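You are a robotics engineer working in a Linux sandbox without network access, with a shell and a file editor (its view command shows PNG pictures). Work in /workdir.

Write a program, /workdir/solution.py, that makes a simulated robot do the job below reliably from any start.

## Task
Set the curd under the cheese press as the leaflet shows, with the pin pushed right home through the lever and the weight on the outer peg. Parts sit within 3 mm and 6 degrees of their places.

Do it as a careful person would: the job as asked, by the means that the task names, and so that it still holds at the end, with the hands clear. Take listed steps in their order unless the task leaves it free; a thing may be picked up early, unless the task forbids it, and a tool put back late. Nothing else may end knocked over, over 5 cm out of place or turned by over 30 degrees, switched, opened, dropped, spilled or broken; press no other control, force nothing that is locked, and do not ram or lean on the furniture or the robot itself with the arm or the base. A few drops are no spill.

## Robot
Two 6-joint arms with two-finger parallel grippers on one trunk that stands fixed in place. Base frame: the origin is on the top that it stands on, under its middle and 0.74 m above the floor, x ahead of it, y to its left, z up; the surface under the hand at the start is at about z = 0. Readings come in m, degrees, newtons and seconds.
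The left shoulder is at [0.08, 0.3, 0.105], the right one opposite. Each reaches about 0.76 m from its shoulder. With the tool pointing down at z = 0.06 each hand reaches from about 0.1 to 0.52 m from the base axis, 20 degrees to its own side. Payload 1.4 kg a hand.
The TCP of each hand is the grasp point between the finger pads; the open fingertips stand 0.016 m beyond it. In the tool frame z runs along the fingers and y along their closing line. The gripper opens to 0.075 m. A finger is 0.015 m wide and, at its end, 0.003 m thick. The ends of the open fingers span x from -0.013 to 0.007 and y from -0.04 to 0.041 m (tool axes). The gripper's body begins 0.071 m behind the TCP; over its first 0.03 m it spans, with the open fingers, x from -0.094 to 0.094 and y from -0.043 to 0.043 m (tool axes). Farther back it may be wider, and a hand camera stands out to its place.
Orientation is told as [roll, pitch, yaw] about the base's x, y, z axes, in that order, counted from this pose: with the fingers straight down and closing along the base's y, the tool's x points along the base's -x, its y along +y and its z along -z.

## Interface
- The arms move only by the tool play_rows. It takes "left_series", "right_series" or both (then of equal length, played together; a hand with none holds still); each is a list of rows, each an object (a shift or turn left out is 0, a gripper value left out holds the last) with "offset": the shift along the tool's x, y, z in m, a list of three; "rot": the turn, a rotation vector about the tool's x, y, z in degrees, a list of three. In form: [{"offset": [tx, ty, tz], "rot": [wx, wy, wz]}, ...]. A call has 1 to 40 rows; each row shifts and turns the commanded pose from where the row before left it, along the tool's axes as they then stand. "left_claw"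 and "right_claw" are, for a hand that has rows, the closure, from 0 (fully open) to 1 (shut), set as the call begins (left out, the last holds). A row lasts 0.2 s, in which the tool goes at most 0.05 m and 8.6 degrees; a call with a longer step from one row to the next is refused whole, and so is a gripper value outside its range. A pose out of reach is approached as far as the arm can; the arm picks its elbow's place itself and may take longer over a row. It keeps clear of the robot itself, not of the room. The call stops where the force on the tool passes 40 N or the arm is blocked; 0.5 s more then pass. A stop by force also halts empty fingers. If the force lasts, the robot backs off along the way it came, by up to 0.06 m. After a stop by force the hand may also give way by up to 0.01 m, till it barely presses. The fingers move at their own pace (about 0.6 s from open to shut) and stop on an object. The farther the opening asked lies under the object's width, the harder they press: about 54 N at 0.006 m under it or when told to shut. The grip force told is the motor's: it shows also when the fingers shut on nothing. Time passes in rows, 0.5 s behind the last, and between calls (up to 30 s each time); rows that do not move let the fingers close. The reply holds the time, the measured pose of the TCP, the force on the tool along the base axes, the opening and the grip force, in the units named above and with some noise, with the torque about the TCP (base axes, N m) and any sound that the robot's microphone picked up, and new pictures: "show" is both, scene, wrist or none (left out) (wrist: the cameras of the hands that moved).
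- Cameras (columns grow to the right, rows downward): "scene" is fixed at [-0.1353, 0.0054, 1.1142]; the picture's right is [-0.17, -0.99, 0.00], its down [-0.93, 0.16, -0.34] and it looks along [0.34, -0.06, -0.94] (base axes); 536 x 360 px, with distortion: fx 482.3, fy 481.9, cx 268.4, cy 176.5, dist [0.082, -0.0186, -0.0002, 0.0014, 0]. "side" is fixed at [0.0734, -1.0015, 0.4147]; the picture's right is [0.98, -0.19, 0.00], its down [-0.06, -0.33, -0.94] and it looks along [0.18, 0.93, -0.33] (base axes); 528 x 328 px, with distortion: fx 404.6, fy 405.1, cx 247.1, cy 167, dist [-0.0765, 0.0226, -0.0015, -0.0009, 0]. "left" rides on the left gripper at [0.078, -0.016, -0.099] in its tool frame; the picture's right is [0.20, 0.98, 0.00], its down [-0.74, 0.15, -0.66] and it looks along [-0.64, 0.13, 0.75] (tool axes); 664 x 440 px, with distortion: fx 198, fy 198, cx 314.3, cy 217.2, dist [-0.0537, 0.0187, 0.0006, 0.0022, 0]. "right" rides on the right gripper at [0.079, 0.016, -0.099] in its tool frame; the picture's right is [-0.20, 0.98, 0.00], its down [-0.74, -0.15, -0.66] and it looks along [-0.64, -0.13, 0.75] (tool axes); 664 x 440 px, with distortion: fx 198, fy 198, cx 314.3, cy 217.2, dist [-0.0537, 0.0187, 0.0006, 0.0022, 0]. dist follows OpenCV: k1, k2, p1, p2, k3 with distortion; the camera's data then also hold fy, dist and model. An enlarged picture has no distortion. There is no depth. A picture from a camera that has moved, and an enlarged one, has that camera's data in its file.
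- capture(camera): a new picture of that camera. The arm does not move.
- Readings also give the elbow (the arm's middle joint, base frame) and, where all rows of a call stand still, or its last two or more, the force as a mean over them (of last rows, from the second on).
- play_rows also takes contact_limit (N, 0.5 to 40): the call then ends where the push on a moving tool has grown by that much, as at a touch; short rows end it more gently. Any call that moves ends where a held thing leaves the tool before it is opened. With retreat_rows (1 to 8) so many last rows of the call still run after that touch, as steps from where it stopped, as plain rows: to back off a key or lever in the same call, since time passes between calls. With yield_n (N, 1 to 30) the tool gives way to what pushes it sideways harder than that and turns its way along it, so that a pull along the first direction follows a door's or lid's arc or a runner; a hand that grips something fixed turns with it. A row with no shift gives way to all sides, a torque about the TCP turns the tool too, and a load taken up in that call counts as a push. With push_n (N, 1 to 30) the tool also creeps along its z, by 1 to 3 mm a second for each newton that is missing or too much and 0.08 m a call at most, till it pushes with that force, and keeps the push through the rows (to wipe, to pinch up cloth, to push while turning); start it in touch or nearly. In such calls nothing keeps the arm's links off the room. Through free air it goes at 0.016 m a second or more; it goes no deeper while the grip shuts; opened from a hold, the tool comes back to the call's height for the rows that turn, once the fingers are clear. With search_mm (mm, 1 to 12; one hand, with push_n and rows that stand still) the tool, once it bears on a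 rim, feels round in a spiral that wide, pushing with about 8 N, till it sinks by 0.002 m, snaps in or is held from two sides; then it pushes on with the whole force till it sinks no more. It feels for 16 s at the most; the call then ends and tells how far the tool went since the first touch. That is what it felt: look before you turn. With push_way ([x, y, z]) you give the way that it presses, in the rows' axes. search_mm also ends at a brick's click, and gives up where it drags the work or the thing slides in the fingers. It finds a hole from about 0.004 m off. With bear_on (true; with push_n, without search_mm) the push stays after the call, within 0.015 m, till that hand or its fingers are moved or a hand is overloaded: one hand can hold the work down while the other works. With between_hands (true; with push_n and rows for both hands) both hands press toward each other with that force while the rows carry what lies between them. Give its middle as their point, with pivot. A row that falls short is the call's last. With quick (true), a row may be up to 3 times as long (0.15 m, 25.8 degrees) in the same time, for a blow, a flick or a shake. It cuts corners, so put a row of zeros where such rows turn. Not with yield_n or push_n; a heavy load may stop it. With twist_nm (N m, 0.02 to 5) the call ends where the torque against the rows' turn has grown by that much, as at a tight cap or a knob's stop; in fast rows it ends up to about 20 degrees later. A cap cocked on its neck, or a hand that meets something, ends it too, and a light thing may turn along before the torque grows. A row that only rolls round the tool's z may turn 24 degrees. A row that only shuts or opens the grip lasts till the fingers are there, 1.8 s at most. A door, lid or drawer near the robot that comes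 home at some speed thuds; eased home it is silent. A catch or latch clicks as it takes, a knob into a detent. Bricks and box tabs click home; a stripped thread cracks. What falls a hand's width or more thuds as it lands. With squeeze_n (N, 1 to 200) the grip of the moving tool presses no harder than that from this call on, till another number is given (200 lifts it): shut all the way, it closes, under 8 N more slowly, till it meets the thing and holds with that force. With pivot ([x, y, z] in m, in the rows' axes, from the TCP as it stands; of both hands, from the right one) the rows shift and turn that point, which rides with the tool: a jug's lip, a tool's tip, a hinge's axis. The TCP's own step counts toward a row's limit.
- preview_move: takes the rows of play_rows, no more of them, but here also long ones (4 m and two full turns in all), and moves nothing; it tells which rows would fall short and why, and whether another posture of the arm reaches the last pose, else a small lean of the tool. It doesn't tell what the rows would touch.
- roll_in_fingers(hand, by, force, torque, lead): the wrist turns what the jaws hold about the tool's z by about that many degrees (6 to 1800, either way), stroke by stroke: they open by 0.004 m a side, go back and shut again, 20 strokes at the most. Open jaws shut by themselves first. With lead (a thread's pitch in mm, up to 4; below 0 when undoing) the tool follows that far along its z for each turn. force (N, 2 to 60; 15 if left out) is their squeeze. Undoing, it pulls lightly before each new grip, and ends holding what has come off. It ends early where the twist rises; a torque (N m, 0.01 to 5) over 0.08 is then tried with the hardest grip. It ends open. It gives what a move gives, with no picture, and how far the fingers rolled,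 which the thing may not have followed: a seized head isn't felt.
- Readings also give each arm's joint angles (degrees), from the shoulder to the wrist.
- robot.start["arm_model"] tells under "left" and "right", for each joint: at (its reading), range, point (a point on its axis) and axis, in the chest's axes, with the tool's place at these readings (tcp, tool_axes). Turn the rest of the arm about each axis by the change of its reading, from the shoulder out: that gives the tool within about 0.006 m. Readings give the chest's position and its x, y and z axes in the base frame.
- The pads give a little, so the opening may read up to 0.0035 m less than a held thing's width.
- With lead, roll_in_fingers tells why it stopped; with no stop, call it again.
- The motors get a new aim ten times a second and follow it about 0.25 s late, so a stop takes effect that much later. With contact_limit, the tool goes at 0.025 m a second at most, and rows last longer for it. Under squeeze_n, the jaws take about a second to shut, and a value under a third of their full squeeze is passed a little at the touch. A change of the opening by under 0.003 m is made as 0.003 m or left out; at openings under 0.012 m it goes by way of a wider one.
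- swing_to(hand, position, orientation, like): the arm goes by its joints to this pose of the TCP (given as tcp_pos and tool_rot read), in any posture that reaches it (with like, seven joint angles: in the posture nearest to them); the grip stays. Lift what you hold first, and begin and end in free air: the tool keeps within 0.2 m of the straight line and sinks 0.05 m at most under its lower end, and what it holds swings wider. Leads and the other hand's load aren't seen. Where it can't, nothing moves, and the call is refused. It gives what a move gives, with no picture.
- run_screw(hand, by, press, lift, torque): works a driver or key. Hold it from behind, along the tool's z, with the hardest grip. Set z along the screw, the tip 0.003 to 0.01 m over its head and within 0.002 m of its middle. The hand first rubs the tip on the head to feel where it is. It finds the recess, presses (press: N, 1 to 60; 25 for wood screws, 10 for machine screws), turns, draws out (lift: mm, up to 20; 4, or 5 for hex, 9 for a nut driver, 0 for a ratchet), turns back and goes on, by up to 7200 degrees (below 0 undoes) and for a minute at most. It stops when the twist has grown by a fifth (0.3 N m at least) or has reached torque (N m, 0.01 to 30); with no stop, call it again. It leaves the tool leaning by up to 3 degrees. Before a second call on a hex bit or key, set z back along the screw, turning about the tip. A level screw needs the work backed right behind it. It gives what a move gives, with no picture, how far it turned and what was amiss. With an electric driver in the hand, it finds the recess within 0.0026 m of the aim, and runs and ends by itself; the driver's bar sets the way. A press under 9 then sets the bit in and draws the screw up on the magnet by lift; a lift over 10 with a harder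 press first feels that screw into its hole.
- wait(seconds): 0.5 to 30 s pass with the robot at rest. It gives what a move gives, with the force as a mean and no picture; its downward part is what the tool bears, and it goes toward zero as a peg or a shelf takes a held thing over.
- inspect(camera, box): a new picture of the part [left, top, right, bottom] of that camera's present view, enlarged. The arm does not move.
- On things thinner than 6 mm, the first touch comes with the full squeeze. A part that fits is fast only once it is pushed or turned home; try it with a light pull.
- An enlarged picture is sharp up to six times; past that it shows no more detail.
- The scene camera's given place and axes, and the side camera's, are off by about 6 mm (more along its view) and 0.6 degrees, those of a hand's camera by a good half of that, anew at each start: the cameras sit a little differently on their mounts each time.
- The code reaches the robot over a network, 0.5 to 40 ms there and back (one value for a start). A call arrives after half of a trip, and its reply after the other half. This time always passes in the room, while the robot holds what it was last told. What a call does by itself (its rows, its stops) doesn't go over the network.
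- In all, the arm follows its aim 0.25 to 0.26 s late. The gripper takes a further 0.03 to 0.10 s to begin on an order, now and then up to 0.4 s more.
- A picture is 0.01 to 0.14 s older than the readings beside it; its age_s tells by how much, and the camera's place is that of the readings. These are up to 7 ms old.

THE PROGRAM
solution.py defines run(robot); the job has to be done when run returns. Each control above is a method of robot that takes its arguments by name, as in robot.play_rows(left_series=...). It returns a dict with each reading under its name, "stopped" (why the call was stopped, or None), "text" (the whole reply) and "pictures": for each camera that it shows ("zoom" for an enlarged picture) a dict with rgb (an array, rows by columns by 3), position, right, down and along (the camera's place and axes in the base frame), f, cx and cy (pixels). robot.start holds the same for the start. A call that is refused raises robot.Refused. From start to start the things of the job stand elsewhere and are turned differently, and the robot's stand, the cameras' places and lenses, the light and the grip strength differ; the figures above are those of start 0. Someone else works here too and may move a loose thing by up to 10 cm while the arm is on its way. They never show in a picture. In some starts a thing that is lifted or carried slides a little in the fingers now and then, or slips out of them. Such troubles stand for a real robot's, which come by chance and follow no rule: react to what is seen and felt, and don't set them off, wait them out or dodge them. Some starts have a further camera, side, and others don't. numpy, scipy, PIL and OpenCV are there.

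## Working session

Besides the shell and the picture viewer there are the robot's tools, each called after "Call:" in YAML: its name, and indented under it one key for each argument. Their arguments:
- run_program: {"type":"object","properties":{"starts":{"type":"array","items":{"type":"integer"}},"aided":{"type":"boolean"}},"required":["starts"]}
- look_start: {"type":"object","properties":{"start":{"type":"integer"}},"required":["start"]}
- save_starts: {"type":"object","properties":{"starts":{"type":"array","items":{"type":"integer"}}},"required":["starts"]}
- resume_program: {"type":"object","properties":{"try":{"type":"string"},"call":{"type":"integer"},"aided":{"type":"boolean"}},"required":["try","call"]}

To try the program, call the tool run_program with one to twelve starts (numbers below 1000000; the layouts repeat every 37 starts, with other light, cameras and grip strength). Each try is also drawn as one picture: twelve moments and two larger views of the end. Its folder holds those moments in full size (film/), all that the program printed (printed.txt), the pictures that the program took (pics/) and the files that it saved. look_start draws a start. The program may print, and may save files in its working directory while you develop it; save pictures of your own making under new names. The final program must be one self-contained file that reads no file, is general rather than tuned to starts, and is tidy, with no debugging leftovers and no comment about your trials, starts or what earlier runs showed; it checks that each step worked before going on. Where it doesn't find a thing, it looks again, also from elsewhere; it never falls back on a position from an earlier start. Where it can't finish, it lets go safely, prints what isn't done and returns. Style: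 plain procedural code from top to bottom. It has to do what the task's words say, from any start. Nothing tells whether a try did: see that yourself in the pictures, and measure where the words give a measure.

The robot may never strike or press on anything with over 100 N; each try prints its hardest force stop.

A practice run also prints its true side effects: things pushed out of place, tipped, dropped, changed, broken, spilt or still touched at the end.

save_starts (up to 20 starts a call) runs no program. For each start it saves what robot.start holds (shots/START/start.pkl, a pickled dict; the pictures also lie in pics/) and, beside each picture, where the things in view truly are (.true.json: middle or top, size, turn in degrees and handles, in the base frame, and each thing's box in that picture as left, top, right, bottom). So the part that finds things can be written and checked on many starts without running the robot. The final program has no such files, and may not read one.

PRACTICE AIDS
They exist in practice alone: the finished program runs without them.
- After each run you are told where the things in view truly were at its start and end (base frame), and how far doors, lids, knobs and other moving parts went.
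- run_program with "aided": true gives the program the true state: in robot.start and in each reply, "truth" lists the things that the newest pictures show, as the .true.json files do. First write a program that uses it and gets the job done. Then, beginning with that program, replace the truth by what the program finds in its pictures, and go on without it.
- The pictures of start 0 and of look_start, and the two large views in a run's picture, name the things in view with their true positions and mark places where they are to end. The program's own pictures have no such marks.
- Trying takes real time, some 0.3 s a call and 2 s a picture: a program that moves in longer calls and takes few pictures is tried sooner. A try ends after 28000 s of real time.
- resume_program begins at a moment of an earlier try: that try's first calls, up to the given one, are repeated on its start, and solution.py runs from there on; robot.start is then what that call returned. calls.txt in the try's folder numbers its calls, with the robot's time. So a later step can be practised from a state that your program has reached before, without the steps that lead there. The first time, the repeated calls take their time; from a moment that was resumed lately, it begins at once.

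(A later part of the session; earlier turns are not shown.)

```bash
cd /workdir; cat src/a_core.py src/b_shapes.py
```

```text
"""Assemble the lever cheese press: dish, mould, curd, follower, push rod, lever, pin, weight.

Things are found by fitting their shapes to the pictures. The press serves as the
gauge on which the cameras and the arms' joint errors are calibrated. Units are metres and radians.
"""
import cv2
import numpy as np
from scipy.optimize import least_squares
from scipy.sparse.csgraph import dijkstra
from scipy.spatial import ConvexHull
from scipy.spatial.transform import Rotation

MM = 0.001
DEG = np.pi / 180
X, Y, Z = np.eye(3)
HANDS = ("left", "right")


class Trouble(Exception):
    """A step did not work out."""


# ---------------------------------------------------------------- poses (4 x 4, stackable)

def unit(v):
    return v / np.maximum(np.linalg.norm(v, axis=-1, keepdims=True), 1e-12)


def pose(rot=np.eye(3), pos=(0, 0, 0)):
    rot, pos = np.asarray(rot, float), np.asarray(pos, float)
    out = np.zeros(np.broadcast_shapes(rot.shape[:-2], pos.shape[:-1]) + (4, 4))
    out[..., :3, :3], out[..., :3, 3], out[..., 3, 3] = rot, pos, 1
    return out


def shift(pos):
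    return pose(pos=pos)


def turn(axis, angle):
    """Turn about coordinate axis 0, 1 or 2."""
    rot = np.zeros(np.shape(angle) + (3, 3))
    i, j = (axis + 1) % 3, (axis + 2) % 3
    rot[..., axis, axis] = 1
    rot[..., i, i] = rot[..., j, j] = np.cos(angle)
    rot[..., j, i], rot[..., i, j] = np.sin(angle), -np.sin(angle)
    return pose(rot)


def twist(v):
    """Pose from a shift and a rotation vector."""
    v = np.asarray(v, float)
    return pose(Rotation.from_rotvec(v[..., 3:].reshape(-1, 3)).as_matrix().reshape(v.shape[:-1] + (3, 3)), v[..., :3])


def untwist(frame):
    rot = Rotation.from_matrix(frame[..., :3, :3].reshape(-1, 3, 3)).as_rotvec()
    return np.concatenate([frame[..., :3, 3], rot.reshape(frame.shape[:-2] + (3,))], -1)


def inverse(frame):
    rot = np.swapaxes(frame[..., :3, :3], -1, -2)
    return pose(rot, -(rot @ frame[..., :3, 3:])[..., 0])


def carry(frame, points):
    """Points (n x 3) taken through one pose or a stack of poses."""
    return np.asarray(points) @ np.swapaxes(frame[..., :3, :3], -1, -2) + frame[..., None, :3, 3]


def nudged(frame, v):
    """The pose shifted, and turned about its own origin, along the world's axes."""
    step = twist(v)
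    return pose(step[..., :3, :3] @ frame[..., :3, :3], step[..., :3, 3] + frame[..., :3, 3])


def gap_between(frame, goal):
    """The nudge that takes a pose to the goal."""
    return untwist(pose(goal[..., :3, :3] @ np.swapaxes(frame[..., :3, :3], -1, -2), goal[..., :3, 3] - frame[..., :3, 3]))


def grid(*axes):
    return np.stack(np.meshgrid(*axes, indexing="ij"), -1).reshape(-1, len(axes))


def span(half, step):
    return np.arange(-round(half / step), round(half / step) + 1) * step


def batches(count, size):
    return [slice(first, first + size) for first in range(0, count, size)]


def spread(along, about, rot=np.eye(3)):
    """Covariance of a nudge from deviations along and about the axes of rot."""
    full = np.kron(np.eye(2), rot)
    return full @ np.diag(np.r_[np.broadcast_to(along, 3), np.broadcast_to(about, 3)] ** 2) @ full.T


def spread_at(frame, source, covariance):
    """Covariance of a pose that hangs rigidly on another with this covariance."""
    lever = np.eye(6)
    lever[:3, 3:] = np.cross(frame[:3, 3] - source[:3, 3], np.eye(3))
    return lever @ covariance @ lever.T


# ---------------------------------------------------------------- arm kinematics
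# Joints: base yaw, shoulder, elbow, wrist pitch, wrist side (0 in the arm's plane), roll.

SHOULDER = {"left": np.array([0.06, 0.3, 0.105]), "right": np.array([0.06, -0.3, 0.105])}
LINKS = [((0, 0, 0), 2), ((0.02, 0, 0), 1), ((0, 0, 0.264), 1), ((-0.06, 0, 0.245), 1), ((0, 0, 0.074), 0), ((0, 0, 0), 2)]
TCP = np.array([0.044, 0, 0.1664])
LIMITS = {"left": np.radians([[-173, -88, 20, -88, -88, -118], [148, 118, 175, 88, 88, 118]]),
          "right": np.radians([[-148, -88, 20, -88, -88, -118], [173, 118, 175, 88, 88, 118]])}
DOWN = turn(1, np.pi)
MOUNT = {hand: shift((0.0790, -0.0163 * side, -0.0990)) @ turn(2, (90 - 11.71 * side) * DEG) @ turn(0, -41.04 * DEG)
         for hand, side in zip(HANDS, (1, -1))}


def link_frames(hand, q):
    """Frames of the six links and of the tool."""
    frames, frame = [], shift(SHOULDER[hand])
    for (offset, axis), angle in zip(LINKS, np.moveaxis(q, -1, 0)):
        frame = frame @ shift(offset) @ turn(axis, angle)
        frames.append(frame)
    return frames + [frame @ shift(TCP)]


def solve_joints(hand, tool):
    """Joint angles for tool poses; NaN where a pose is out of reach."""
    upper, fore, kink = 0.264, np.hypot(0.245, 0.06), np.arctan2(0.06, 0.245)
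    wrist = tool[..., :3, 3] - tool[..., :3, :3] @ TCP - SHOULDER[hand]
    yaw = np.arctan2(wrist[..., 1], wrist[..., 0])
    rot = turn(2, -yaw) @ tool
    side = -np.arcsin(np.clip(rot[..., 1, 2], -1, 1))
    pitch = np.arctan2(rot[..., 0, 2], rot[..., 2, 2]) % (2 * np.pi)
    rest = turn(0, -side) @ turn(1, -pitch) @ rot
    out = np.hypot(wrist[..., 0], wrist[..., 1]) - 0.02 - 0.074 * np.sin(pitch)
    up = wrist[..., 2] - 0.074 * np.cos(pitch)
    bend = (out ** 2 + up ** 2 - upper ** 2 - fore ** 2) / (2 * upper * fore)
    elbow = np.where(abs(bend) < 1, np.arccos(np.clip(bend, -1, 1)), np.nan)
    shoulder = np.arctan2(out, up) - np.arctan2(fore * np.sin(elbow), upper + fore * bend)
    return np.stack([yaw, shoulder, elbow + kink, pitch - shoulder - elbow - kink, side,
                     np.arctan2(rest[..., 1, 0], rest[..., 0, 0])], -1)


def read_tool(reply, hand):
    rot = Rotation.from_euler("xyz", reply[hand + "_tool_rot"], degrees=True).as_matrix()
    return pose(rot, reply[hand + "_tcp_pos"]) @ DOWN


# ---------------------------------------------------------------- shapes (given in mm)
# A solid is a block, a tube or a convex hull. An edge sample is a row of
# point, tangent, the two faces' normals, rounding radius, and side (for a cylinder's outline).

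def block(low, high, colour=None, at=np.eye(4)):
    low, high = np.array(low) * MM, np.array(high) * MM
    half = abs(high - low) / 2
    planes = np.c_[np.vstack([np.eye(3), -np.eye(3)]), -np.tile(half, 2)]
    return dict(at=at @ shift((low + high) / 2), half=half, planes=planes, size=np.linalg.norm(half), colour=colour)


def tube(outer, inner, bottom, top, colour=None, at=np.eye(4)):
    half = (top - bottom) / 2 * MM
    return dict(at=at @ shift(Z * (top + bottom) / 2 * MM), radii=(outer * MM, inner * MM), half=np.array([outer * MM, outer * MM, half]),
                size=np.hypot(outer * MM, half), colour=colour)


def hull(points):
    points = np.array(points) * MM
    middle = points.mean(0)
    planes = np.unique(ConvexHull(points - middle).equations.round(7), axis=0)
    return dict(at=shift(middle), planes=planes, size=np.linalg.norm(points - middle, axis=1).max(), colour=None)


def rod_between(start, end, radius):
    axis = unit(end - start)
    across = unit(np.cross(axis, Y + 0.01 * X))
    return tube(radius / MM, 0, 0, np.linalg.norm(end - start) / MM, at=pose(np.c_[across, np.cross(axis, across), axis], start))


def placed(solids, frame):
    return [dict(solid, at=frame @ solid["at"]) for solid in solids]


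def ray_depth(solid, origins, rays, inset=0.0):
    """Distance along each ray to the solid, shrunk by the inset; infinite for a miss."""
    rot = solid["at"][:3, :3]
    start, way = (origins - solid["at"][:3, 3]) @ rot, rays @ rot
    if "planes" in solid:
        height = start @ solid["planes"][:, :3].T + solid["planes"][:, 3] + inset
        rate = way @ solid["planes"][:, :3].T + 1e-12
        near = np.where(rate < 0, -height / rate, 0).max(-1).clip(0)
        far = np.where(rate > 0, -height / rate, np.inf).min(-1)
    else:
        outer, inner = solid["radii"]
        ends = [(side * (solid["half"][2] - inset) - start[..., 2]) / (way[..., 2] + 1e-12) for side in (-1, 1)]
        flat = (way[..., :2] ** 2).sum(-1) + 1e-12
        middle = -(start[..., :2] * way[..., :2]).sum(-1) / flat
        miss = (start[..., :2] ** 2).sum(-1) / flat - middle ** 2
        wall, bore = [np.sqrt((r ** 2 / flat - miss).clip(0)) for r in (outer - inset, inner + inset if inner else 0)]
        near = np.maximum(np.minimum(*ends), middle - wall).clip(0)
        near = np.where(abs(near - middle) < bore, middle + bore, near)
        far = np.minimum(np.maximum(*ends), middle + wall)
    return np.where(near < far, near, np.inf)


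def distance_to(solid, points):
    """Signed distance of points from a solid; for a hull, a lower bound of it."""
    local = (points - solid["at"][:3, 3]) @ solid["at"][:3, :3]
    if "half" not in solid:
        return (local @ solid["planes"][:, :3].T + solid["planes"][:, 3]).max(-1)
    if "radii" in solid:
        outer, inner = solid["radii"]
        radius = np.hypot(local[..., 0], local[..., 1])
        beyond = np.stack([np.maximum(radius - outer, inner - radius if inner else -1), abs(local[..., 2]) - solid["half"][2]], -1)
    else:
        beyond = abs(local) - solid["half"]
    return np.linalg.norm(beyond.clip(0), axis=-1) + beyond.max(-1).clip(None, 0)


def skin_points(solid):
    """Points on the outside of a block or a tube."""
    steps = [np.linspace(-half, half, 2 + int(half / (8 * MM))) for half in solid["half"]]
    if "radii" in solid:
        angle, height = grid(np.arange(0, 360, 22.5) * DEG, steps[2]).T
        points = np.c_[solid["radii"][0] * np.cos(angle), solid["radii"][0] * np.sin(angle), height]
    else:
        points = grid(*steps)
    return carry(solid["at"], points)


def edge(start, end, normal_a, normal_b, count, radius=0, side=0):
    start, end = np.array(start) * MM, np.array(end) * MM
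    points = start + (np.arange(count)[:, None] + 0.5) / count * (end - start)
    return np.c_[points, np.tile(np.r_[unit(end - start), normal_a, normal_b, radius * MM, side], (count, 1))]


def moved_edges(edges, frame):
    ways = edges[:, 3:12].reshape(-1, 3, 3) @ frame[:3, :3].T
    return np.c_[carry(frame, edges[:, :3]), ways.reshape(-1, 9), edges[:, 12:]]


def turned_edges(profile, count=48, at=np.eye(4), skip=(), soft=()):
    """Edges of a turned profile of (radius, height) corners, listed up the outside and in over the top.

    A soft corner shows only where it is the outline.
    """
    profile = np.array(profile, float)
    slope = unit(np.diff(profile, axis=0))
    normals = np.c_[slope[:, 1], np.zeros(len(slope)), -slope[:, 0]]
    spins = turn(2, np.arange(count) * 2 * np.pi / count)[:, :3, :3]
    rows = []
    for i, (radius, height) in enumerate(profile[:-1]):
        if i > 0 and i not in skip:
            parts = [spins @ v for v in ((radius * MM, 0, height * MM), Y, normals[i - 1], normals[i])]
            rows.append(np.hstack(parts + [np.tile([1e-6 * (i in soft), 0], (count, 1))]))
        top = profile[i + 1]
        if top[0] == radius and top[1] > height + 3:
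            samples = int(np.clip((top[1] - height) / 2, 3, 14))
            rows += [edge((0, 0, height), (0, 0, top[1]), 0 * X, 0 * X, samples, radius, side) for side in (1, -1)]
    return moved_edges(np.vstack(rows), at)


def block_edges(low, high, counts, radius=0):
    """Edges of a block, with so many samples on those along x, y and z."""
    rows, axes = [], np.eye(3)
    inner = np.array([low, high], float) + [[radius], [-radius]]
    for k, a, b in grid(range(3), range(2), range(2)):
        i, j = (k + 1) % 3, (k + 2) % 3
        corner = inner[a, i] * axes[i] + inner[b, j] * axes[j]
        if counts[k]:
            rows.append(edge(corner + inner[0, k] * axes[k], corner + inner[1, k] * axes[k],
                             (2 * a - 1) * axes[i], (2 * b - 1) * axes[j], counts[k], radius))
    return np.vstack(rows)


def body(edges, solids):
    skin = np.vstack([skin_points(solid) for solid in solids])
    middle = (skin.min(0) + skin.max(0)) / 2
    return dict(edges=np.vstack(edges), solids=solids, skin=skin, middle=middle, size=np.linalg.norm(skin - middle, axis=1).max())


def squeezed_curd(way, ratio):
    """The curd's shape, narrowed along a direction."""
    shape = BODIES["curd"]
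    edges, squash = shape["edges"].copy(), np.eye(3) + (ratio - 1) * np.outer(way, way)
    edges[:, :3] = (edges[:, :3] - shape["middle"]) @ squash + shape["middle"]
    edges[:, 3:6] = unit(edges[:, 3:6] @ squash)
    edges[:, 12] *= 1 + (ratio - 1) * (1 - way[2] ** 2)
    return dict(shape, edges=edges, solids=[tube(24 * ratio, 0, 4, 44, "cream")])


def mouth_edges(radius, face, at):
    """The rims of a countersunk hole along y, on the faces at +-face."""
    return [turned_edges([(radius + 1, face), (radius, face), (radius - 1, face - 1)], 20, at @ turn(0, side * np.pi / 2))
            for side in (1, -1)]


def press_body():
    """Origin on the table under the ring's middle; x runs along the lever, away from the post."""
    edges = [block_edges((-125, -65, 0), (155, 65, 20), (40, 20, 0), 2),
             turned_edges([(56, 19), (56, 20), (56, 24), (50.7, 24), (50.7, 20), (50.7, 19)], 60)[:240],
             block_edges((-119, -19.5, 20), (-75, 19.5, 139), (0, 0, 24), 1.6),
             block_edges((-119, -19.5, 139), (-75, 19.5, 166), (0, 0, 6)),
             edge((-75, -7.5, 139), (-75, 7.5, 139), X, Z, 6),
             edge((-117, -16, 168.3), (-117, 16, 168.3), Z, unit(Z - X), 8)]
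    edges += mouth_edges(5.9, 19.5, shift(HINGE))
    solids = [block((-125, -65, 0), (155, 65, 20), "wood"), tube(56, 50.7, 20, 24),
              block((-119, -19.5, 20), (-75, 19.5, 139), "wood"), block((-119, -19.5, 139), (-105.5, 19.5, 167), "wood")]
    for side in (1, -1):
        solids.append(block((-105.5, 7.5 * side, 139), (-75, 19.5 * side, 167), "wood"))
        solids += [tube(8, 0, 20, 26, at=shift((x * MM, 52 * side * MM, 0))) for x in (-112, 142)]
        edges.append(edge((-75, 7.5 * side, 139), (-75, 7.5 * side, 166), X, -side * Y, 8))
        for y, out in ((19.5 * side, side), (7.5 * side, -side)):
            bevel = unit(Z + out * Y)
            edges.append(edge((-102, y - 2 * out, 168.3), (-78, y - 2 * out, 168.3), Z, bevel, 8))
            edges.append(edge((-102, y, 166.2), (-78, y, 166.2), out * Y, bevel, 8))
    return body(edges, solids)


def lever_body():
    """Origin in the middle of the pivot hole; x runs toward the pegs."""
    edges = [block_edges((-15, -7, -11), (15, 7, 11), (8, 4, 6)), block_edges((15, -7, -11), (230, 7, 11), (40, 0, 0), 1.5),
             block_edges((215, -7, -11), (230, 7, 11), (0, 4, 6), 1.5)] + mouth_edges(5.5, 7, np.eye(4))
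    solids = [block((-15, -7, -11), (15, 7, 11), "brass"), block((15, -6.7, -10.7), (229.7, 6.7, 10.7), "wood")]
    for x in PEGS:
        at = shift(x * X)
        edges.append(turned_edges([(0, 11), (15, 11), (15, 14), (4, 14), (4, 27), (2.3, 30), (0, 30)], 24, at, skip=(3, 4)))
        solids += [tube(15, 0, 11, 14, "brass", at), tube(4, 0, 14, 28, None, at)]
    return body(edges, solids)


def leaflet_body():
    """Origin at the middle of its foot. It leans back toward +y, and lines divide its pictures."""
    lean = turn(0, -30 * DEG)
    edges = [block_edges((-210, 0, 0), (210, 1, 305), (40, 0, 30))]
    edges += [edge((-200, 0, z), (200, 0, z), -Y, -Y, 24) for z in (96, 185)]
    edges += [edge((x, 0, 96), (x, 0, 274), -Y, -Y, 12) for x in (-101, 0, 101)]
    sheet = [block((-209, -0.2, 1), (209, 2, 11), "white", lean), block((-210, 0, 0), (210, 2, 305), "white", lean)]
    return body([moved_edges(np.vstack(edges), lean)],
                sheet + [block((-205, 10, 0), (205, 190, 3)), block((-205, 110, 0), (205, 190, 180))])


def blocks_body(blocks, colour):
    edges = [block_edges(low, high, np.clip(np.subtract(high, low) // 5, 0, 16).astype(int)) for low, high in blocks]
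    return body(edges, [block(low, high, colour) for low, high in blocks])


HINGE = np.array([-90, 0, 150]) * MM
PEGS = (160 * MM, 210 * MM)
BODIES = {
    "press": press_body(),
    "dish": body([turned_edges([(0, 0), (49.8, 0), (49.8, 19.2), (49.8, 21.8), (47.4, 21.8), (47.4, 19.4), (47.4, 3.7), (34.7, 3.7),
                                (34.7, 9.7), (32.5, 9.7), (30.8, 8), (30.8, 3.7), (0, 3.7)], 60, skip=(6, 9), soft=(3, 4))],
                 [tube(47.4, 0, 0, 3.7, "grey"), tube(49.8, 47.4, 0, 21.8), tube(34.7, 30.8, 3.7, 8, "grey"),
                  tube(34.7, 32.5, 8, 9.7, "grey")]),
    "mould": body([turned_edges([(27, 0), (30.1, 0), (30.1, 70), (28.6, 70), (27, 68.5), (27, 0), (30.1, 0)])],
                  [tube(30.1, 27, 0, 68.5, "grey"), tube(30.1, 28.6, 68.5, 70)]),
    "curd": body([turned_edges([(0, 0), (22.9, 0), (25.2, 3.2), (25.2, 44.8), (22.9, 48), (0, 48)], soft=(2, 3))],
                 [tube(25.2, 0, 3.2, 44.8, "cream"), tube(22.9, 0, 0, 48, "cream")]),
    "follower": body([turned_edges([(0, 0), (24.5, 0), (26, 1.5), (26, 11), (25.2, 12.2), (12, 12.2), (12, 36),
                                    (8.1, 36), (6.6, 34.5), (6.6, 20)])],
                     [tube(26, 0, 1.5, 11, "wood"), tube(24.5, 0, 0, 12.2, "wood"), tube(12, 8.1, 12, 36, "wood"),
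                      tube(8.5, 6.6, 12, 34.5)]),
    "rod": body([turned_edges([(0, 0), (4.1, 0), (6, 1), (6, 13.8), (9, 13.8), (9, 37.8), (12, 37.8), (12, 43), (11, 44), (0, 44)],
                              32, skip=(3, 5))],
                [tube(6, 0, 1, 14, "grey"), tube(9, 0, 13.8, 38, "grey"), tube(12, 0, 37.8, 43, "grey"), tube(11, 0, 43, 44, "grey"),
                 tube(4.1, 0, 0, 1)]),
    "lever": lever_body(),
    "pin": body([turned_edges([(0, -20), (8.5, -20), (9.9, -18.7), (9.9, 0), (4, 0), (4, 43.3), (2.3, 47.3), (0, 47.3)],
                              24, skip=(4, 5), soft=(2,))],
                [tube(9.9, 0, -18.7, 0, "red"), tube(8.5, 0, -20, 0, "red"), tube(4, 0, 0, 43.3), tube(2.3, 0, 43, 47.3)]),
    "weight": body([turned_edges([(0, 0), (21, 0), (22.5, 1.3), (22.5, 43), (20.5, 45), (0, 45)])],
                   [tube(22.5, 0, 1.3, 43, "black"), tube(20.5, 0, 0, 45, "black")]),
    "slate": body([turned_edges([(0, 0), (44, 0), (44, 7), (0, 7)])], [tube(44, 0, 0, 7, "black")]),
    "lever rest": blocks_body([((-86, -25, 0), (-74, 25, 14)), ((74, -25, 0), (86, 25, 14)), ((-74, -9, 0), (74, 9, 6))], "white"),
    "pin rest": blocks_body([((-22, -35, 0), (22, 35, 5)), ((-11, 5, 5), (-6, 28, 27)), ((6, 5, 5), (11, 28, 27)),
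                             ((-5, -20, 5), (5, -12, 13))], "white"),
    "rod rest": body([block_edges((-25, -25, 0), (25, 25, 5), (10, 10, 0)),
                      turned_edges([(0, 5), (14, 5), (14, 20), (6.5, 20), (6.5, 5)], 32)],
                     [block((-25, -25, 0), (25, 25, 5), "white"), tube(14, 6.5, 5, 20, "white")]),
    "cheeses": body([block_edges((-120, -57, 0), (120, 57, 14), (20, 10, 0))]
                    + [turned_edges([(0, 14), (28, 14), (28, 54), (0, 54)], 32, shift(x * MM * X)) for x in (-75, 0, 75)],
                    [tube(28, 0, 14, 54, "orange", shift(x * MM * X)) for x in (0, -75, 75)] + [block((-120, -57, 0), (120, 57, 14))]),
    "leaflet": leaflet_body(),
}

# The mast with the robot's head and the arms' feet, in the base frame.
FEET = blocks_body([((25.5, y - 99.5, 0), (94.5, y + 99.5, 5)) for y in (300, -300)], "black")
MAST = [tube(55, 0, 0, 40), tube(42, 0, 40, 100), rod_between(0.05 * Z, np.array([-0.165, 0, 0.6]), 0.024),
        block((-178, -50, 600), (-86, 55, 665))]
TRUNK = MAST + FEET["solids"]
COLUMNS = {hand: tube(44, 0, 0, 140, at=shift(SHOULDER[hand] * (1, 1, 0))) for hand in HANDS}
# The robot keeps its hands out of the whole hull round an arm's foot and column.
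BASES = [solid for hand in HANDS
         for solid in placed([hull(np.vstack([grid((-35, 35), (-100, 100), [0]), grid((-35, 35), (-45, 45), [120])]))],
                             shift(SHOULDER[hand] * (1, 1, 0)))]
UPPER_ARM = tube(36, 0, -30, 300)

FINGER = [(16, -4, 2), (12, -8, 2.5), (0, -19, 4.5), (-15, -34, 7.5), (-31, -50, 14), (-40, -65, 18), (-51, -94, 23), (-62, -94, 23)]


def finger_section(z):
    """Rear edge and thickness of a finger at a height along the tool, in mm; its front edge is at x = 6.5."""
    table = np.array(FINGER[::-1], float)
    return np.interp(z, table[:, 0], table[:, 1]), np.interp(z, table[:, 0], table[:, 2])


def finger_hulls(side):
    return [hull([(x, side * y, z) for z, rear, thick in rows for x in (rear - 1, 7.5) for y in (-0.7, thick + 1)])
            for rows in ([(17, -4, 2)] + FINGER[1:4], FINGER[3:5], FINGER[4:])]


def finger_balls():
    """Balls (x, y, z, radius) that fill the finger on the +y side when the gripper is shut."""
    balls = []
    for z in (14.7, 11, 7, 2, -4, -11, -19, -28, -38, -50):
        rear, thick = finger_section(z)
        radius = thick / 2
        count = min(6, 2 + int((6.5 - rear) / max(2 * radius, 6)))
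        balls += [(x, radius, z, radius) for x in np.linspace(rear + radius, 6.5 - radius, count)]
    return np.array(balls) * MM


FINGER_HULLS = {side: finger_hulls(side) for side in (1, -1)}
FINGER_BALLS = finger_balls()
PADS = shift(9 * MM * Z)
PALM = [block((-94, -50, -86), (8, 50, -60)), tube(32, 0, -200, -86, at=shift((-0.044, 0, 0)))]
PALM_BALLS = np.array([(x, y, -73, 16) for x in (-82, -56, -30, -4) for y in (-48, -16, 16, 48)]
                      + [(-44, 0, z, 36) for z in (-105, -140, -175)] + [(x, 0, -113, 20) for x in (10, 45)]
                      + [(83, y, -104, 22) for y in (-16, 16)]) * MM
LINK_BALLS = {1: np.array([(0, 0, z, 44) for z in range(64, 280, 50)]) * MM,
              2: np.array([(-60, 0, z, 38) for z in range(10, 260, 47)]) * MM,
              3: np.array([(0, 0, 0, 42), (-45, 0, 10, 38), (-60, 0, 72, 40)]) * MM}
```

```bash
cd /workdir; cat src/c_vision.py src/d_arms.py
```

```text
# ---------------------------------------------------------------- pictures
# A view is a pinhole picture with its camera's pose ("at") and the solids that may hide things in it.

def camera_pose(picture):
    return pose(Rotation.from_matrix(np.c_[picture["right"], picture["down"], picture["along"]]).as_matrix(), picture["position"])


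def make_view(picture, at, hiders):
    rgb, focal = picture["rgb"], picture["f"]
    if picture.get("dist") is not None:
        lens = [np.array([[focal, 0, picture["cx"]], [0, fy, picture["cy"]], [0, 0, 1]]) for fy in (picture.get("fy", focal), focal)]
        maps = cv2.initUndistortRectifyMap(lens[0], np.array(picture["dist"]), None, lens[1], rgb.shape[1::-1], cv2.CV_32FC1)
        rgb = cv2.remap(rgb, *maps, cv2.INTER_LINEAR, borderMode=cv2.BORDER_REPLICATE)
    return dict(rgb=rgb, log=np.log(rgb.astype(np.float32) + 12), f=focal, centre=np.array([picture["cx"], picture["cy"]]),
                covered=np.pad(np.ones(np.subtract(rgb.shape[:2], 6), np.uint8), 3), at=at, hiders=hiders, cache={})


def pixels(view, points):
    local = (points - view["at"][:3, 3]) @ view["at"][:3, :3]
    return view["f"] * local[..., :2] / np.maximum(local[..., 2:], 1e-3) + view["centre"]


def rays_through(view, pixel):
    flat = (pixel - view["centre"]) / view["f"]
    return unit(np.concatenate([flat, np.ones_like(flat[..., :1])], -1)) @ view["at"][:3, :3].T


def in_picture(view, pixel):
    return sample(view["covered"], pixel) > 0.5


def pixel_sizes(view, points):
    """The size of a pixel at each point, in a few steps."""
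    depths = np.log2(np.maximum((points - view["at"][:3, 3]) @ view["at"][:3, 2], 0.02))
    return 2 ** (depths.mean() + np.round(depths - depths.mean())) / view["f"]


def sample(image, pixel):
    """Values of an image at any array of pixels."""
    flat = pixel.reshape(-1, 2).clip(-1, 4000).astype(np.float32)
    rows = np.resize(flat, (len(flat) // 1000 + 1, 1000, 2))
    values = cv2.remap(image, rows, None, cv2.INTER_LINEAR, borderMode=cv2.BORDER_REPLICATE)
    return values.reshape((-1,) + image.shape[2:])[:len(flat)].reshape(pixel.shape[:-1] + image.shape[2:])


def in_sight(eye, points, solids, inset=0.3 * MM):
    """Which points no solid hides from the eye."""
    free = np.ones(len(points), bool)
    centres, sizes = np.reshape([solid["at"][:3, 3] for solid in solids], (-1, 3)) - eye, np.array([solid["size"] for solid in solids])
    for batch in batches(len(points), 5000):
        some = points[batch]
        rays, length = unit(eye - some), np.linalg.norm(eye - some, axis=-1)
        along = (-rays @ centres.T).clip(0, length[:, None])
        near = (centres ** 2).sum(1) + along * (along + 2 * rays @ centres.T) < (sizes - inset) ** 2
        for k in np.flatnonzero(near.any(0)):
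            free[batch][near[:, k]] &= ray_depth(solids[k], some[near[:, k]], rays[near[:, k]], inset) > length[near[:, k]]
    return free


def outline(view, shape, frame, others):
    """The edge samples that a view should show: points, pixels, pixel normals and weights."""
    eye = view["at"][:3, 3]
    edges = moved_edges(shape["edges"], frame)
    point, tangent, normal_a, normal_b = edges[:, 0:3], edges[:, 3:6], edges[:, 6:9], edges[:, 9:12]
    radius, side = edges[:, 12:13], edges[:, 13:14]
    sight = point - eye
    square = sight - tangent * (sight * tangent).sum(1, keepdims=True)
    across = unit(np.cross(tangent, square))
    across *= np.where(side != 0, side, np.sign((across * (normal_a + normal_b)).sum(1, keepdims=True) + 1e-9))
    near = np.minimum(radius / np.linalg.norm(square, axis=1, keepdims=True), 0.99)
    points = point + radius * (across * np.sqrt(1 - near ** 2) - near * unit(square))
    front_a, front_b = (sight * normal_a).sum(1) < 0, (sight * normal_b).sum(1) < 0
    rim = (side[:, 0] != 0) | (front_a != front_b)
    keep = (rim | (front_a & front_b & (radius[:, 0] == 0))) & in_picture(view, pixels(view, points))
    points, tangent, rim = points[keep], tangent[keep], rim[keep]
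    probes = points + 0.2 * MM * across[keep] * rim[:, None] + MM * unit(eye - points)
    keep = in_sight(eye, probes, placed(shape["solids"], frame) + others + view["hiders"])
    points, tangent, rim = points[keep], tangent[keep], rim[keep]
    pixel = pixels(view, points)
    way = unit(pixels(view, points + 0.1 * MM * tangent) - pixel)
    return points, pixel, way[:, ::-1] * (1, -1), np.where(rim, 1.0, 0.5)


def edge_field(view, blur):
    """Direction of the picture's edges (doubled angle), with their contrast levelled."""
    key = ("field", blur)
    if key not in view["cache"]:
        fine = max(0.8, blur / 4)
        light, xx, yy, xy = view["log"].mean(2), 0, 0, 0
        for k in range(4):
            image = cv2.GaussianBlur(2 * (view["log"][..., k] - light) if k < 3 else light, (0, 0), fine)
            dx, dy = [cv2.Sobel(image, cv2.CV_32F, *order, scale=fine / 4) for order in ((1, 0), (0, 1))]
            xx, yy, xy = xx + dx * dx, yy + dy * dy, xy + dx * dy
        field = np.dstack([xx - yy, 2 * xy]) / (xx + yy + 0.06 ** 2)[..., None]
        view["cache"][key] = cv2.GaussianBlur(field, (0, 0), blur) * (0.7 + 0.7 * blur / fine)
    return view["cache"][key]


def edge_match(view, pixel, normal, blur):
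    field = sample(edge_field(view, float(np.round(np.clip(blur, 1, 12)))), pixel)
    value = field[..., 0] * (normal[:, 0] ** 2 - normal[:, 1] ** 2) + field[..., 1] * 2 * normal[:, 0] * normal[:, 1]
    return np.minimum(value, 1) * in_picture(view, pixel)


def nearest_edges(view, pixel, normal, reach):
    """Offset to the best edge within reach along each normal, and how clear that edge is."""
    step = max(1, round(reach / 8))
    count = int(np.ceil(reach / step)) + 1
    if ("soft", step) not in view["cache"]:
        view["cache"]["soft", step] = cv2.GaussianBlur(view["log"], (0, 0), 0.7 * step)
    offsets = np.arange(-count - 1, count + 2)
    line = pixel[:, None] + step * offsets[:, None] * normal[:, None]
    beside = step * normal[:, None, ::-1] * (1, -1)
    profile = sum(sample(view["cache"]["soft", step], line + k * beside) for k in (-2, 0, 2)) / 3
    change = profile[:, 2:] - profile[:, :-2]
    light = change.mean(2)
    strength = np.sqrt(light ** 2 + 4 * ((change - light[..., None]) ** 2).sum(2))
    before, here, after = strength[:, :-2], strength[:, 1:-1], strength[:, 2:]
    offsets = offsets[2:-2]
    merit = ((here >= before) & (here > after)) * here / (here + 0.15) * np.exp(-0.5 * (offsets / (0.6 * count)) ** 2)
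    best = np.arange(len(pixel)), merit.argmax(1)
    fraction = 0.5 * (before - after)[best] / np.minimum((before - 2 * here + after)[best], -1e-6)
    clear = (merit[best] > 0) * np.clip((here[best] - 0.025) / 0.1, 0, 1)
    return (offsets[best[1]] + fraction.clip(-1, 1)) * step, clear


def fit_pose(shape, frame, view, others, prior, reaches):
    """Pull a shape onto the edges in a view, seeking them within ever shorter reaches (mm). The prior is a pose and its covariance.

    Gives the pose, what the edges alone tell of it (an information matrix), and the share of edges found.
    """
    stiff = np.linalg.inv(prior[1])
    for reach in np.array(reaches) * MM:
        points, pixel, normal, weight = outline(view, shape, frame, others)
        if len(points) < 8:
            return frame, np.zeros((6, 6)), 0
        sizes, (offset, clear) = pixel_sizes(view, points), np.zeros((2, len(points)))
        for size in np.unique(sizes):
            band = sizes == size
            offset[band], clear[band] = nearest_edges(view, pixel[band], normal[band], max(reach / size, 2))
        local, aim, noise = carry(inverse(frame), points), (pixel * normal).sum(1) + offset, np.maximum(0.6, reach / sizes / 2.5)
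        for _ in range(3):
            points = carry(frame, local)
            error = (pixels(view, points) * normal).sum(1) - aim
            eye = (points - view["at"][:3, 3]) @ view["at"][:3, :3]
            slope = view["f"] / eye[:, 2:] * np.c_[normal, -(normal * eye[:, :2]).sum(1) / eye[:, 2]] @ view["at"][:3, :3].T
            rows = np.c_[slope, np.cross(points - frame[:3, 3], slope)]
            trust = weight * clear / (1 + (error / noise) ** 2) ** 2 / noise ** 2 / 5
            told = rows.T @ (trust[:, None] * rows)
            frame = nudged(frame, -np.linalg.solve(told + stiff, rows.T @ (trust * error) + stiff @ gap_between(prior[0], frame)))
    found = (clear > 0.1) & (abs(error) < np.maximum(1, 0.35 * MM / sizes))
    return frame, told, weight @ found / max(weight.sum(), 20)


def plan_view(tiles, at, hiders):
    """Join a camera's enlarged pictures into one that looks straight down at the table, a millimetre a pixel."""
    eye = at[:3, 3]
    plan = pose(np.array([-Y, -X, -Z]).T, eye)
    picture = dict(rgb=np.zeros((900, 1500, 3), np.uint8), f=eye[2] / MM, cx=750 - eye[1] / MM, cy=800 - eye[0] / MM)
    lens = np.array([[picture["f"], 0, picture["cx"]], [0, picture["f"], picture["cy"]], [0, 0, 1]])
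    total, weight = np.zeros((900, 1500, 3), np.float32), np.full((900, 1500), 1e-6, np.float32)
    for tile in tiles:
        warp = lens @ plan[:3, :3].T @ at[:3, :3] @ np.linalg.inv([[tile["f"], 0, tile["cx"]], [0, tile["f"], tile["cy"]], [0, 0, 1]])
        inside = cv2.distanceTransform(np.pad(np.ones(np.subtract(tile["rgb"].shape[:2], 4), np.uint8), 2), cv2.DIST_L1, 3)
        share = cv2.warpPerspective(inside, warp, (1500, 900))
        total += share[..., None] * cv2.warpPerspective(tile["rgb"], warp, (1500, 900), flags=cv2.INTER_CUBIC)
        weight += share
    total /= weight[..., None]
    picture["rgb"] = cv2.convertScaleAbs(total)
    return dict(make_view(picture, plan, hiders), covered=np.pad(weight[1:-1, 1:-1] > 3, 1).astype(np.uint8))


# ---------------------------------------------------------------- the arms as they really stand
# An arm's errors are its joint offsets, its joints' give under gravity, its camera's mount and its foot.

MASSES = [(1, (0, 0, 0.132), 1.47), (2, (-0.054, 0, 0.122), 0.98), (3, (0, 0, 0.05), 0.46), (4, (0, 0, 0), 0.35), (5, (0, 0, 0.07), 0.7)]
USUAL_ERRORS = np.r_[np.zeros(6), np.array([0, 0.03, 0.03, 0.45, 0.45, 0.45]) * DEG, np.zeros(12)]
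ERROR_SPREAD = np.r_[np.array([0.5, 0.5, 0.5, 3, 3, 3]) * DEG, np.array([0.01, 0.05, 0.05, 0.25, 0.25, 0.25]) * DEG,
                     np.array([3, 3, 6]) * MM, [0.3 * DEG] * 3, np.array([10, 10, 4]) * MM, [0.1 * DEG] * 3]
OPEN = 75 * MM


def gravity_torques(hand, q, load):
    frames, torques = link_frames(hand, q), np.zeros(np.shape(q))
    for link, point, mass in MASSES + [(6, (0, 0, 0), load)]:
        where = frames[link][..., :3, :3] @ point + frames[link][..., :3, 3]
        for j, (_, axis) in enumerate(LINKS[:link + 1]):
            lever, way = where - frames[j][..., :3, 3], frames[j][..., :3, axis]
            torques[..., j] += 9.81 * mass * (lever[..., 0] * way[..., 1] - lever[..., 1] * way[..., 0])
    return torques


def joint_errors(arm, q):
    return arm["errors"][:6] + arm["errors"][6:12] * gravity_torques(arm["hand"], q, arm["load"])


def foot_pose(arm):
    return shift(SHOULDER[arm["hand"]]) @ twist(arm["errors"][18:]) @ shift(-SHOULDER[arm["hand"]])


def true_frames(arm, q):
    """Where the links and the tool are when the joints read q."""
    foot = foot_pose(arm)
    return [foot @ frame for frame in link_frames(arm["hand"], q + joint_errors(arm, q))]


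def camera_mount(arm):
    return MOUNT[arm["hand"]] @ twist(arm["errors"][12:18])


def tool_pose(arm):
    return true_frames(arm, arm["q"])[-1]


def joints_for(arm, tool):
    """The joint readings at which the tool really has these poses."""
    true = solve_joints(arm["hand"], inverse(foot_pose(arm)) @ tool)
    return true - joint_errors(arm, true - joint_errors(arm, true))


def posture_for(arm, tool):
    """Like joints_for; but where a joint would pass its limit, the tool leans a little, with the pads in their place."""
    low, high = LIMITS[arm["hand"]]
    q = joints_for(arm, tool)
    for _ in range(4):
        leaning = true_frames(arm, q.clip(low, high))[-1][..., :3, :3]
        q = joints_for(arm, pose(leaning, (tool @ PADS)[..., :3, 3]) @ inverse(PADS))
    return q.clip(low, high)


def joint_room(arm, q):
    """How far a posture is from the joints' limits and from having the wrist over the base axis; negative out of reach."""
    low, high = LIMITS[arm["hand"]]
    slopes = np.cumsum(q[..., 1:4], -1)
    out = 0.02 + np.sin(slopes) @ (0.264, 0.245, 0.074) - 0.06 * np.cos(slopes[..., 1])
    return np.nan_to_num(np.minimum(np.minimum(q - low, high - q).min(-1), 4 * (out - 0.07)), nan=-1)


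def gripper_solids(gap):
    return PALM + [solid for side in (1, -1) for solid in placed(FINGER_HULLS[side], shift(side * gap / 2 * Y))]


def finger_pair(gap):
    finger = FINGER_BALLS + np.multiply.outer(gap, (0, 0.5, 0, 0))[..., None, :]
    return np.concatenate([finger, finger * (1, -1, 1, 1)], -2)


def gripper_balls(gap):
    return np.vstack([PALM_BALLS, finger_pair(gap)])


def arm_solids(arm):
    frames = true_frames(arm, arm["q"])
    solids = [COLUMNS[arm["hand"]]] + placed(gripper_solids(arm["gap"]), frames[-1])
    for link, balls in LINK_BALLS.items():
        ends = carry(frames[link], balls[[0, -1], :3])
        way = unit(ends[1] - ends[0]) * 0.03
        solids.append(rod_between(ends[0] - way, ends[1] + way, balls[:, 3].max()))
    return solids


def middle_of(name, frame):
    return carry(frame, [BODIES[name]["middle"]])[..., 0, :]


def thing_solids(cell, but=()):
    return [solid for name, frame in cell["things"].items() if name not in but for solid in placed(BODIES[name]["solids"], frame)]


def obstacles(cell, arm, but=()):
    """All that the arm must keep clear of."""
    others = [solid for other in cell["arms"].values() if other is not arm for solid in arm_solids(other)]
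    return TRUNK + cell["walls"] + others + thing_solids(cell, but)


def ball_clearance(frames, balls, solids, horizon=0.06):
    """Least distance of the balls, in each of the frames, from the table and the solids, up to the horizon."""
    centres = carry(frames, balls[..., :3])
    radii = np.broadcast_to(balls[..., 3], centres.shape[:-1])
    least = np.minimum(centres[..., 2] - radii, horizon).min(-1)
    middle = centres.mean(-2)
    reach = (np.linalg.norm(centres - middle[..., None, :], axis=-1) + radii).max(-1)
    for solid in solids:
        near = distance_to(solid, middle) - reach < least
        if near.any():
            least[near] = np.minimum(least[near], (distance_to(solid, centres[near]) - radii[near]).min(-1))
    return least


def link_clearance(frames, solids):
    return np.min([ball_clearance(frames[link], balls, solids) for link, balls in LINK_BALLS.items()], axis=0)


def own_clearance(frames, balls):
    """Clearance of balls that ride with the tool from the arm's own upper arm and from the arms' bases."""
    upper = distance_to(UPPER_ARM, carry(inverse(frames[1]) @ frames[-1], balls[..., :3]))
    bases = [distance_to(base, carry(frames[-1], balls[..., :3])) for base in BASES]
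    return (np.min(bases + [upper], axis=0) - balls[..., 3]).min(-1)


def load_balls(name, grip):
    """The skin of a part in the tool's frame, as balls without size."""
    return np.pad(carry(grip, BODIES[name]["skin"]), ((0, 0), (0, 1)))


def clearance(arm, q, solids):
    """Clearance of the arm, with what it holds, in each of the postures."""
    frames = true_frames(arm, q)
    balls = gripper_balls(arm["gap"])
    if arm["held"]:
        balls = np.vstack([balls, load_balls(arm["held"], arm["grip"])])
    return np.min([link_clearance(frames, solids), own_clearance(frames, balls), ball_clearance(frames[-1], balls, solids)], axis=0)
```

```bash
cd /workdir; cat src/e_motion.py
```

```text
# ---------------------------------------------------------------- moving

JOINT_REACH = np.array([0.35, 0.45, 0.4, 0.27, 0.2, 0.15])
JOINT_SIGNS = {hand: np.array([sign, 1, 1, 1, sign, sign]) for hand, sign in zip(HANDS, (-1, 1))}
READY = np.radians([0, -20, 90, 60, 0, 0])
# The way from ready to leaning back out of the scene camera's view; its rows straddle the base axis.
LEANING_BACK = np.linspace(READY, np.radians([0, -65, 52, 70, 0, 0]), 13)


def note_readings(cell, reply):
    for hand, arm in cell["arms"].items():
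        if hand + "_tcp_pos" in reply:
            arm.update(read=read_tool(reply, hand), gap=reply[hand + "_finger_gap"], force=np.array(reply[hand + "_contact_force"]))
            rough = np.radians(np.delete(reply[hand + "_joint angles"], 2) - (0, 0, 0, 0, 90, 0)) * JOINT_SIGNS[hand]
            exact = solve_joints(hand, arm["read"])
            arm["q"] = exact if abs(exact - rough).max() < DEG else rough


def rows_through(arm, tools):
    tools = np.concatenate([[arm["read"]], tools])
    return [dict(offset=step[:3].tolist(), rot=np.degrees(step[3:]).tolist()) for step in untwist(inverse(tools[:-1]) @ tools[1:])]


def play(cell, arm, tools, **options):
    """Take the tool through poses, given as the arm reads them. Tells why it stopped, if it did."""
    rows = rows_through(arm, tools)
    for batch in batches(len(rows), 40):
        reply = cell["robot"].play_rows(**{arm["hand"] + "_series": rows[batch]}, **options)
        note_readings(cell, reply)
        if reply["stopped"]:
            return reply["stopped"]
    return None


def robot_agrees(cell, arm, tool):
    """Ask the robot whether it would take the tool to this pose, or would keep it off its own body."""
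    q = np.linspace(arm["q"], posture_for(arm, tool), 21)[1:]
    text = cell["robot"].preview_move(**{arm["hand"] + "_series": rows_through(arm, link_frames(arm["hand"], q)[-1])})["text"]
    return "no clear posture" not in text or f"{len(q)} (" not in text


def play_joints(cell, arm, corners, pace=0.04, **options):
    """Go along straight lines in joint space, at most the pace in a row, easing in and out."""
    corners = np.vstack([arm["q"], corners])
    fine = np.vstack([np.linspace(a, b, 40)[1:] for a, b in zip(corners, corners[1:])])
    fine = np.vstack([arm["q"], fine])
    tools = link_frames(arm["hand"], fine)[-1]
    steps = untwist(inverse(tools[:-1]) @ tools[1:])
    effort = np.maximum(np.linalg.norm(steps[:, :3], axis=1) / pace, np.linalg.norm(steps[:, 3:], axis=1) / min(7.5 * DEG, 4 * pace))
    effort = np.r_[0, np.cumsum(effort + 1e-9)]
    beats = np.arange(int(effort[-1]) + 3)
    speeds = np.minimum(np.minimum(beats + 1, beats[::-1] + 1) / 3, 1)
    marks = np.cumsum(speeds) / speeds.sum() * effort[-1]
    rows = np.stack([np.interp(marks, effort, joint) for joint in fine.T], -1)
    return play(cell, arm, link_frames(arm["hand"], rows)[-1], **options)


def expect_free(cell, stopped):
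    if stopped:
        cell["upset"] = True
        raise Trouble(stopped)


def lean_over(cell, arm, postures):
    """Go on from the nearest of these postures to the last. Tells if the arm got there."""
    for _ in range(5):
        nearest = abs(postures - arm["q"])[:, 1:4].sum(1).argmin()
        if nearest == len(postures) - 1:
            return True
        play(cell, arm, link_frames(arm["hand"], postures[nearest:])[-1])
    return False


def joint_distance(a, b):
    return np.linalg.norm((a - b) * JOINT_REACH, axis=-1)


def lift_toward_ready(q, share):
    return q + share * (READY - q) * (0, 1, 1, 1, 1, 0)


def shortest_free_way(nodes, free):
    """The corners of the shortest free way from the first posture to the second, through any of the others, or None."""
    lengths, checked = joint_distance(nodes[:, None], nodes) + 0.02, set()
    for _ in range(400):
        before = dijkstra(lengths, indices=1, return_predecessors=True)[1]
        if before[0] < 0:
            break
        route = [0]
        while route[-1] != 1:
            route.append(before[route[-1]])
        for a, b in zip(route, route[1:]):
            if (a, b) not in checked and not free(np.linspace(nodes[a], nodes[b], 2 + int(lengths[a, b] / 0.012))).all():
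                lengths[a, b] = lengths[b, a] = 0
                break
            checked.add((a, b))
        else:
            return nodes[route[1:]]
    return None


def find_path(cell, arm, goal):
    """Corners of a short way through joint space that keeps clear of everything."""
    solids, ends = obstacles(cell, arm), np.array([arm["q"], goal])
    margin = 18 * MM if arm["calibrated"] else 45 * MM
    at_ends = clearance(arm, ends, solids)

    def free(q):
        need = np.minimum(at_ends - 3 * MM + recovery * joint_distance(q[:, None], ends), margin).min(1)
        return (clearance(arm, q, solids) > need) & (joint_room(arm, q) > min(2 * DEG, joint_room(arm, ends).min() - DEG))

    between = [ends[0] + share * (ends[1] - ends[0]) for share in (0, 0.25, 0.5, 0.75, 1)]
    raised = [joints_for(arm, shift(rise * Z) @ true_frames(arm, q)[-1]) for q in between for rise in (0.03, 0.06, 0.1, 0.15)]
    folded = np.array([lift_toward_ready(q, share) for q in between for share in (0.15, 0.3, 0.5, 0.75, 1)])
    for recovery, scatter in ((0.2, 20 * DEG), (0.1, 30 * DEG), (0.04, 12 * DEG), (0.04, 40 * DEG)):
        nodes = np.vstack([raised, folded, np.repeat(folded, 4, 0) + cell["dice"].normal(0, scatter, (4 * len(folded), 6))])
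        nodes = nodes[joint_room(arm, nodes) > 3 * DEG]
        corners = shortest_free_way(np.vstack([ends, nodes[free(nodes)]]), free)
        if corners is not None:
            return corners
    raise Trouble(f"the {arm['hand']} arm has no free way")


def stand_up(cell, arm):
    if arm["q"][1] < -35 * DEG and joint_room(arm, arm["q"]) < -0.2:
        lean_over(cell, arm, LEANING_BACK[::-1])


def travel(cell, arm, goal):
    """Go through free air to a posture."""
    stand_up(cell, arm)
    for _ in range(3):
        expect_free(cell, play_joints(cell, arm, find_path(cell, arm, goal), 0.025 if arm["held"] else 0.04))
        if joint_distance(arm["q"], goal) < 0.03:
            return
    raise Trouble(f"the {arm['hand']} arm does not get where it should")


def parked(arm):
    return joint_distance(arm["q"], LEANING_BACK[-1]) < 0.05


def park(cell, arm):
    for _ in range(0 if parked(arm) else 3):
        travel(cell, arm, READY)
        if lean_over(cell, arm, LEANING_BACK):
            return


def make_way(cell, arm):
    for other in cell["arms"].values():
        if other is not arm:
            park(cell, other)


def glide(cell, arm, tool, pace=0.012, **options):
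    """Move the tool along a straight line, as far as the arm reaches. Tells why it stopped, if it did."""
    start = tool_pose(arm)
    gap = gap_between(start, tool)
    count = int(max(np.linalg.norm(gap[:3]) / pace, np.linalg.norm(gap[3:]) / (4 * DEG))) + 1
    tools = nudged(start, np.linspace(0, 1, count + 1)[1:, None] * gap)
    tools = tools[np.logical_and.accumulate(joint_room(arm, joints_for(arm, tools)) > -7 * DEG)]
    return play(cell, arm, link_frames(arm["hand"], posture_for(arm, tools))[-1], **options) if len(tools) else None


def miss(frame, goal):
    """How far a pose is from its goal, counting a degree as a millimetre."""
    angle = np.arccos((((frame[..., :3, :3] * goal[..., :3, :3]).sum((-1, -2)) - 1) / 2).clip(-1, 1))
    return np.hypot(np.linalg.norm(frame[..., :3, 3] - goal[..., :3, 3], axis=-1), angle * MM / DEG)


def settle(cell, arm, tool, tolerance):
    """Bring the tool to a pose through free air, correcting for what the soft joints leave over."""
    attainable = true_frames(arm, posture_for(arm, tool))[-1]
    if not miss(attainable, tool) < 10 * MM:
        raise Trouble(f"the {arm['hand']} arm does not reach there")
    tool = attainable
    for _ in range(5):
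        if miss(tool_pose(arm), tool) < tolerance:
            break
        expect_free(cell, glide(cell, arm, tool))
    say("settle", np.round(gap_between(tool_pose(arm), tool) * UNITS, 2), _)  #dbg
    if miss(tool_pose(arm), tool) > 5 * MM:
        raise Trouble(f"the {arm['hand']} arm does not get where it should")


def feel_to(cell, arm, tool, limit, pace=0.004):
    """Move in a straight line until the pose is reached or something is in the way. Gives the distance left."""
    left = np.inf
    for _ in range(3):
        glide(cell, arm, tool, pace, contact_limit=limit)
        before, left = left, np.linalg.norm(gap_between(tool_pose(arm), tool)[:3])
        say("feel", np.round(gap_between(tool_pose(arm), tool) * UNITS, 1), arm["force"])  #dbg
        if left < 2 * MM or left > before - 1.5 * MM:
            break
    return left


def set_fingers(cell, arm, gap, squeeze=30):
    if gap == 0 or abs(gap - arm["gap"]) > 3 * MM:
        closure = {arm["hand"] + "_claw": float(np.clip(1 - gap / OPEN, 0, 1))}
        play(cell, arm, np.array([arm["read"]] * (2 if gap else 4)), squeeze_n=squeeze, **closure)


def withdraw(cell, arm):
    glide(cell, arm, tool_pose(arm) @ shift(-0.045 * Z), 0.008)
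```

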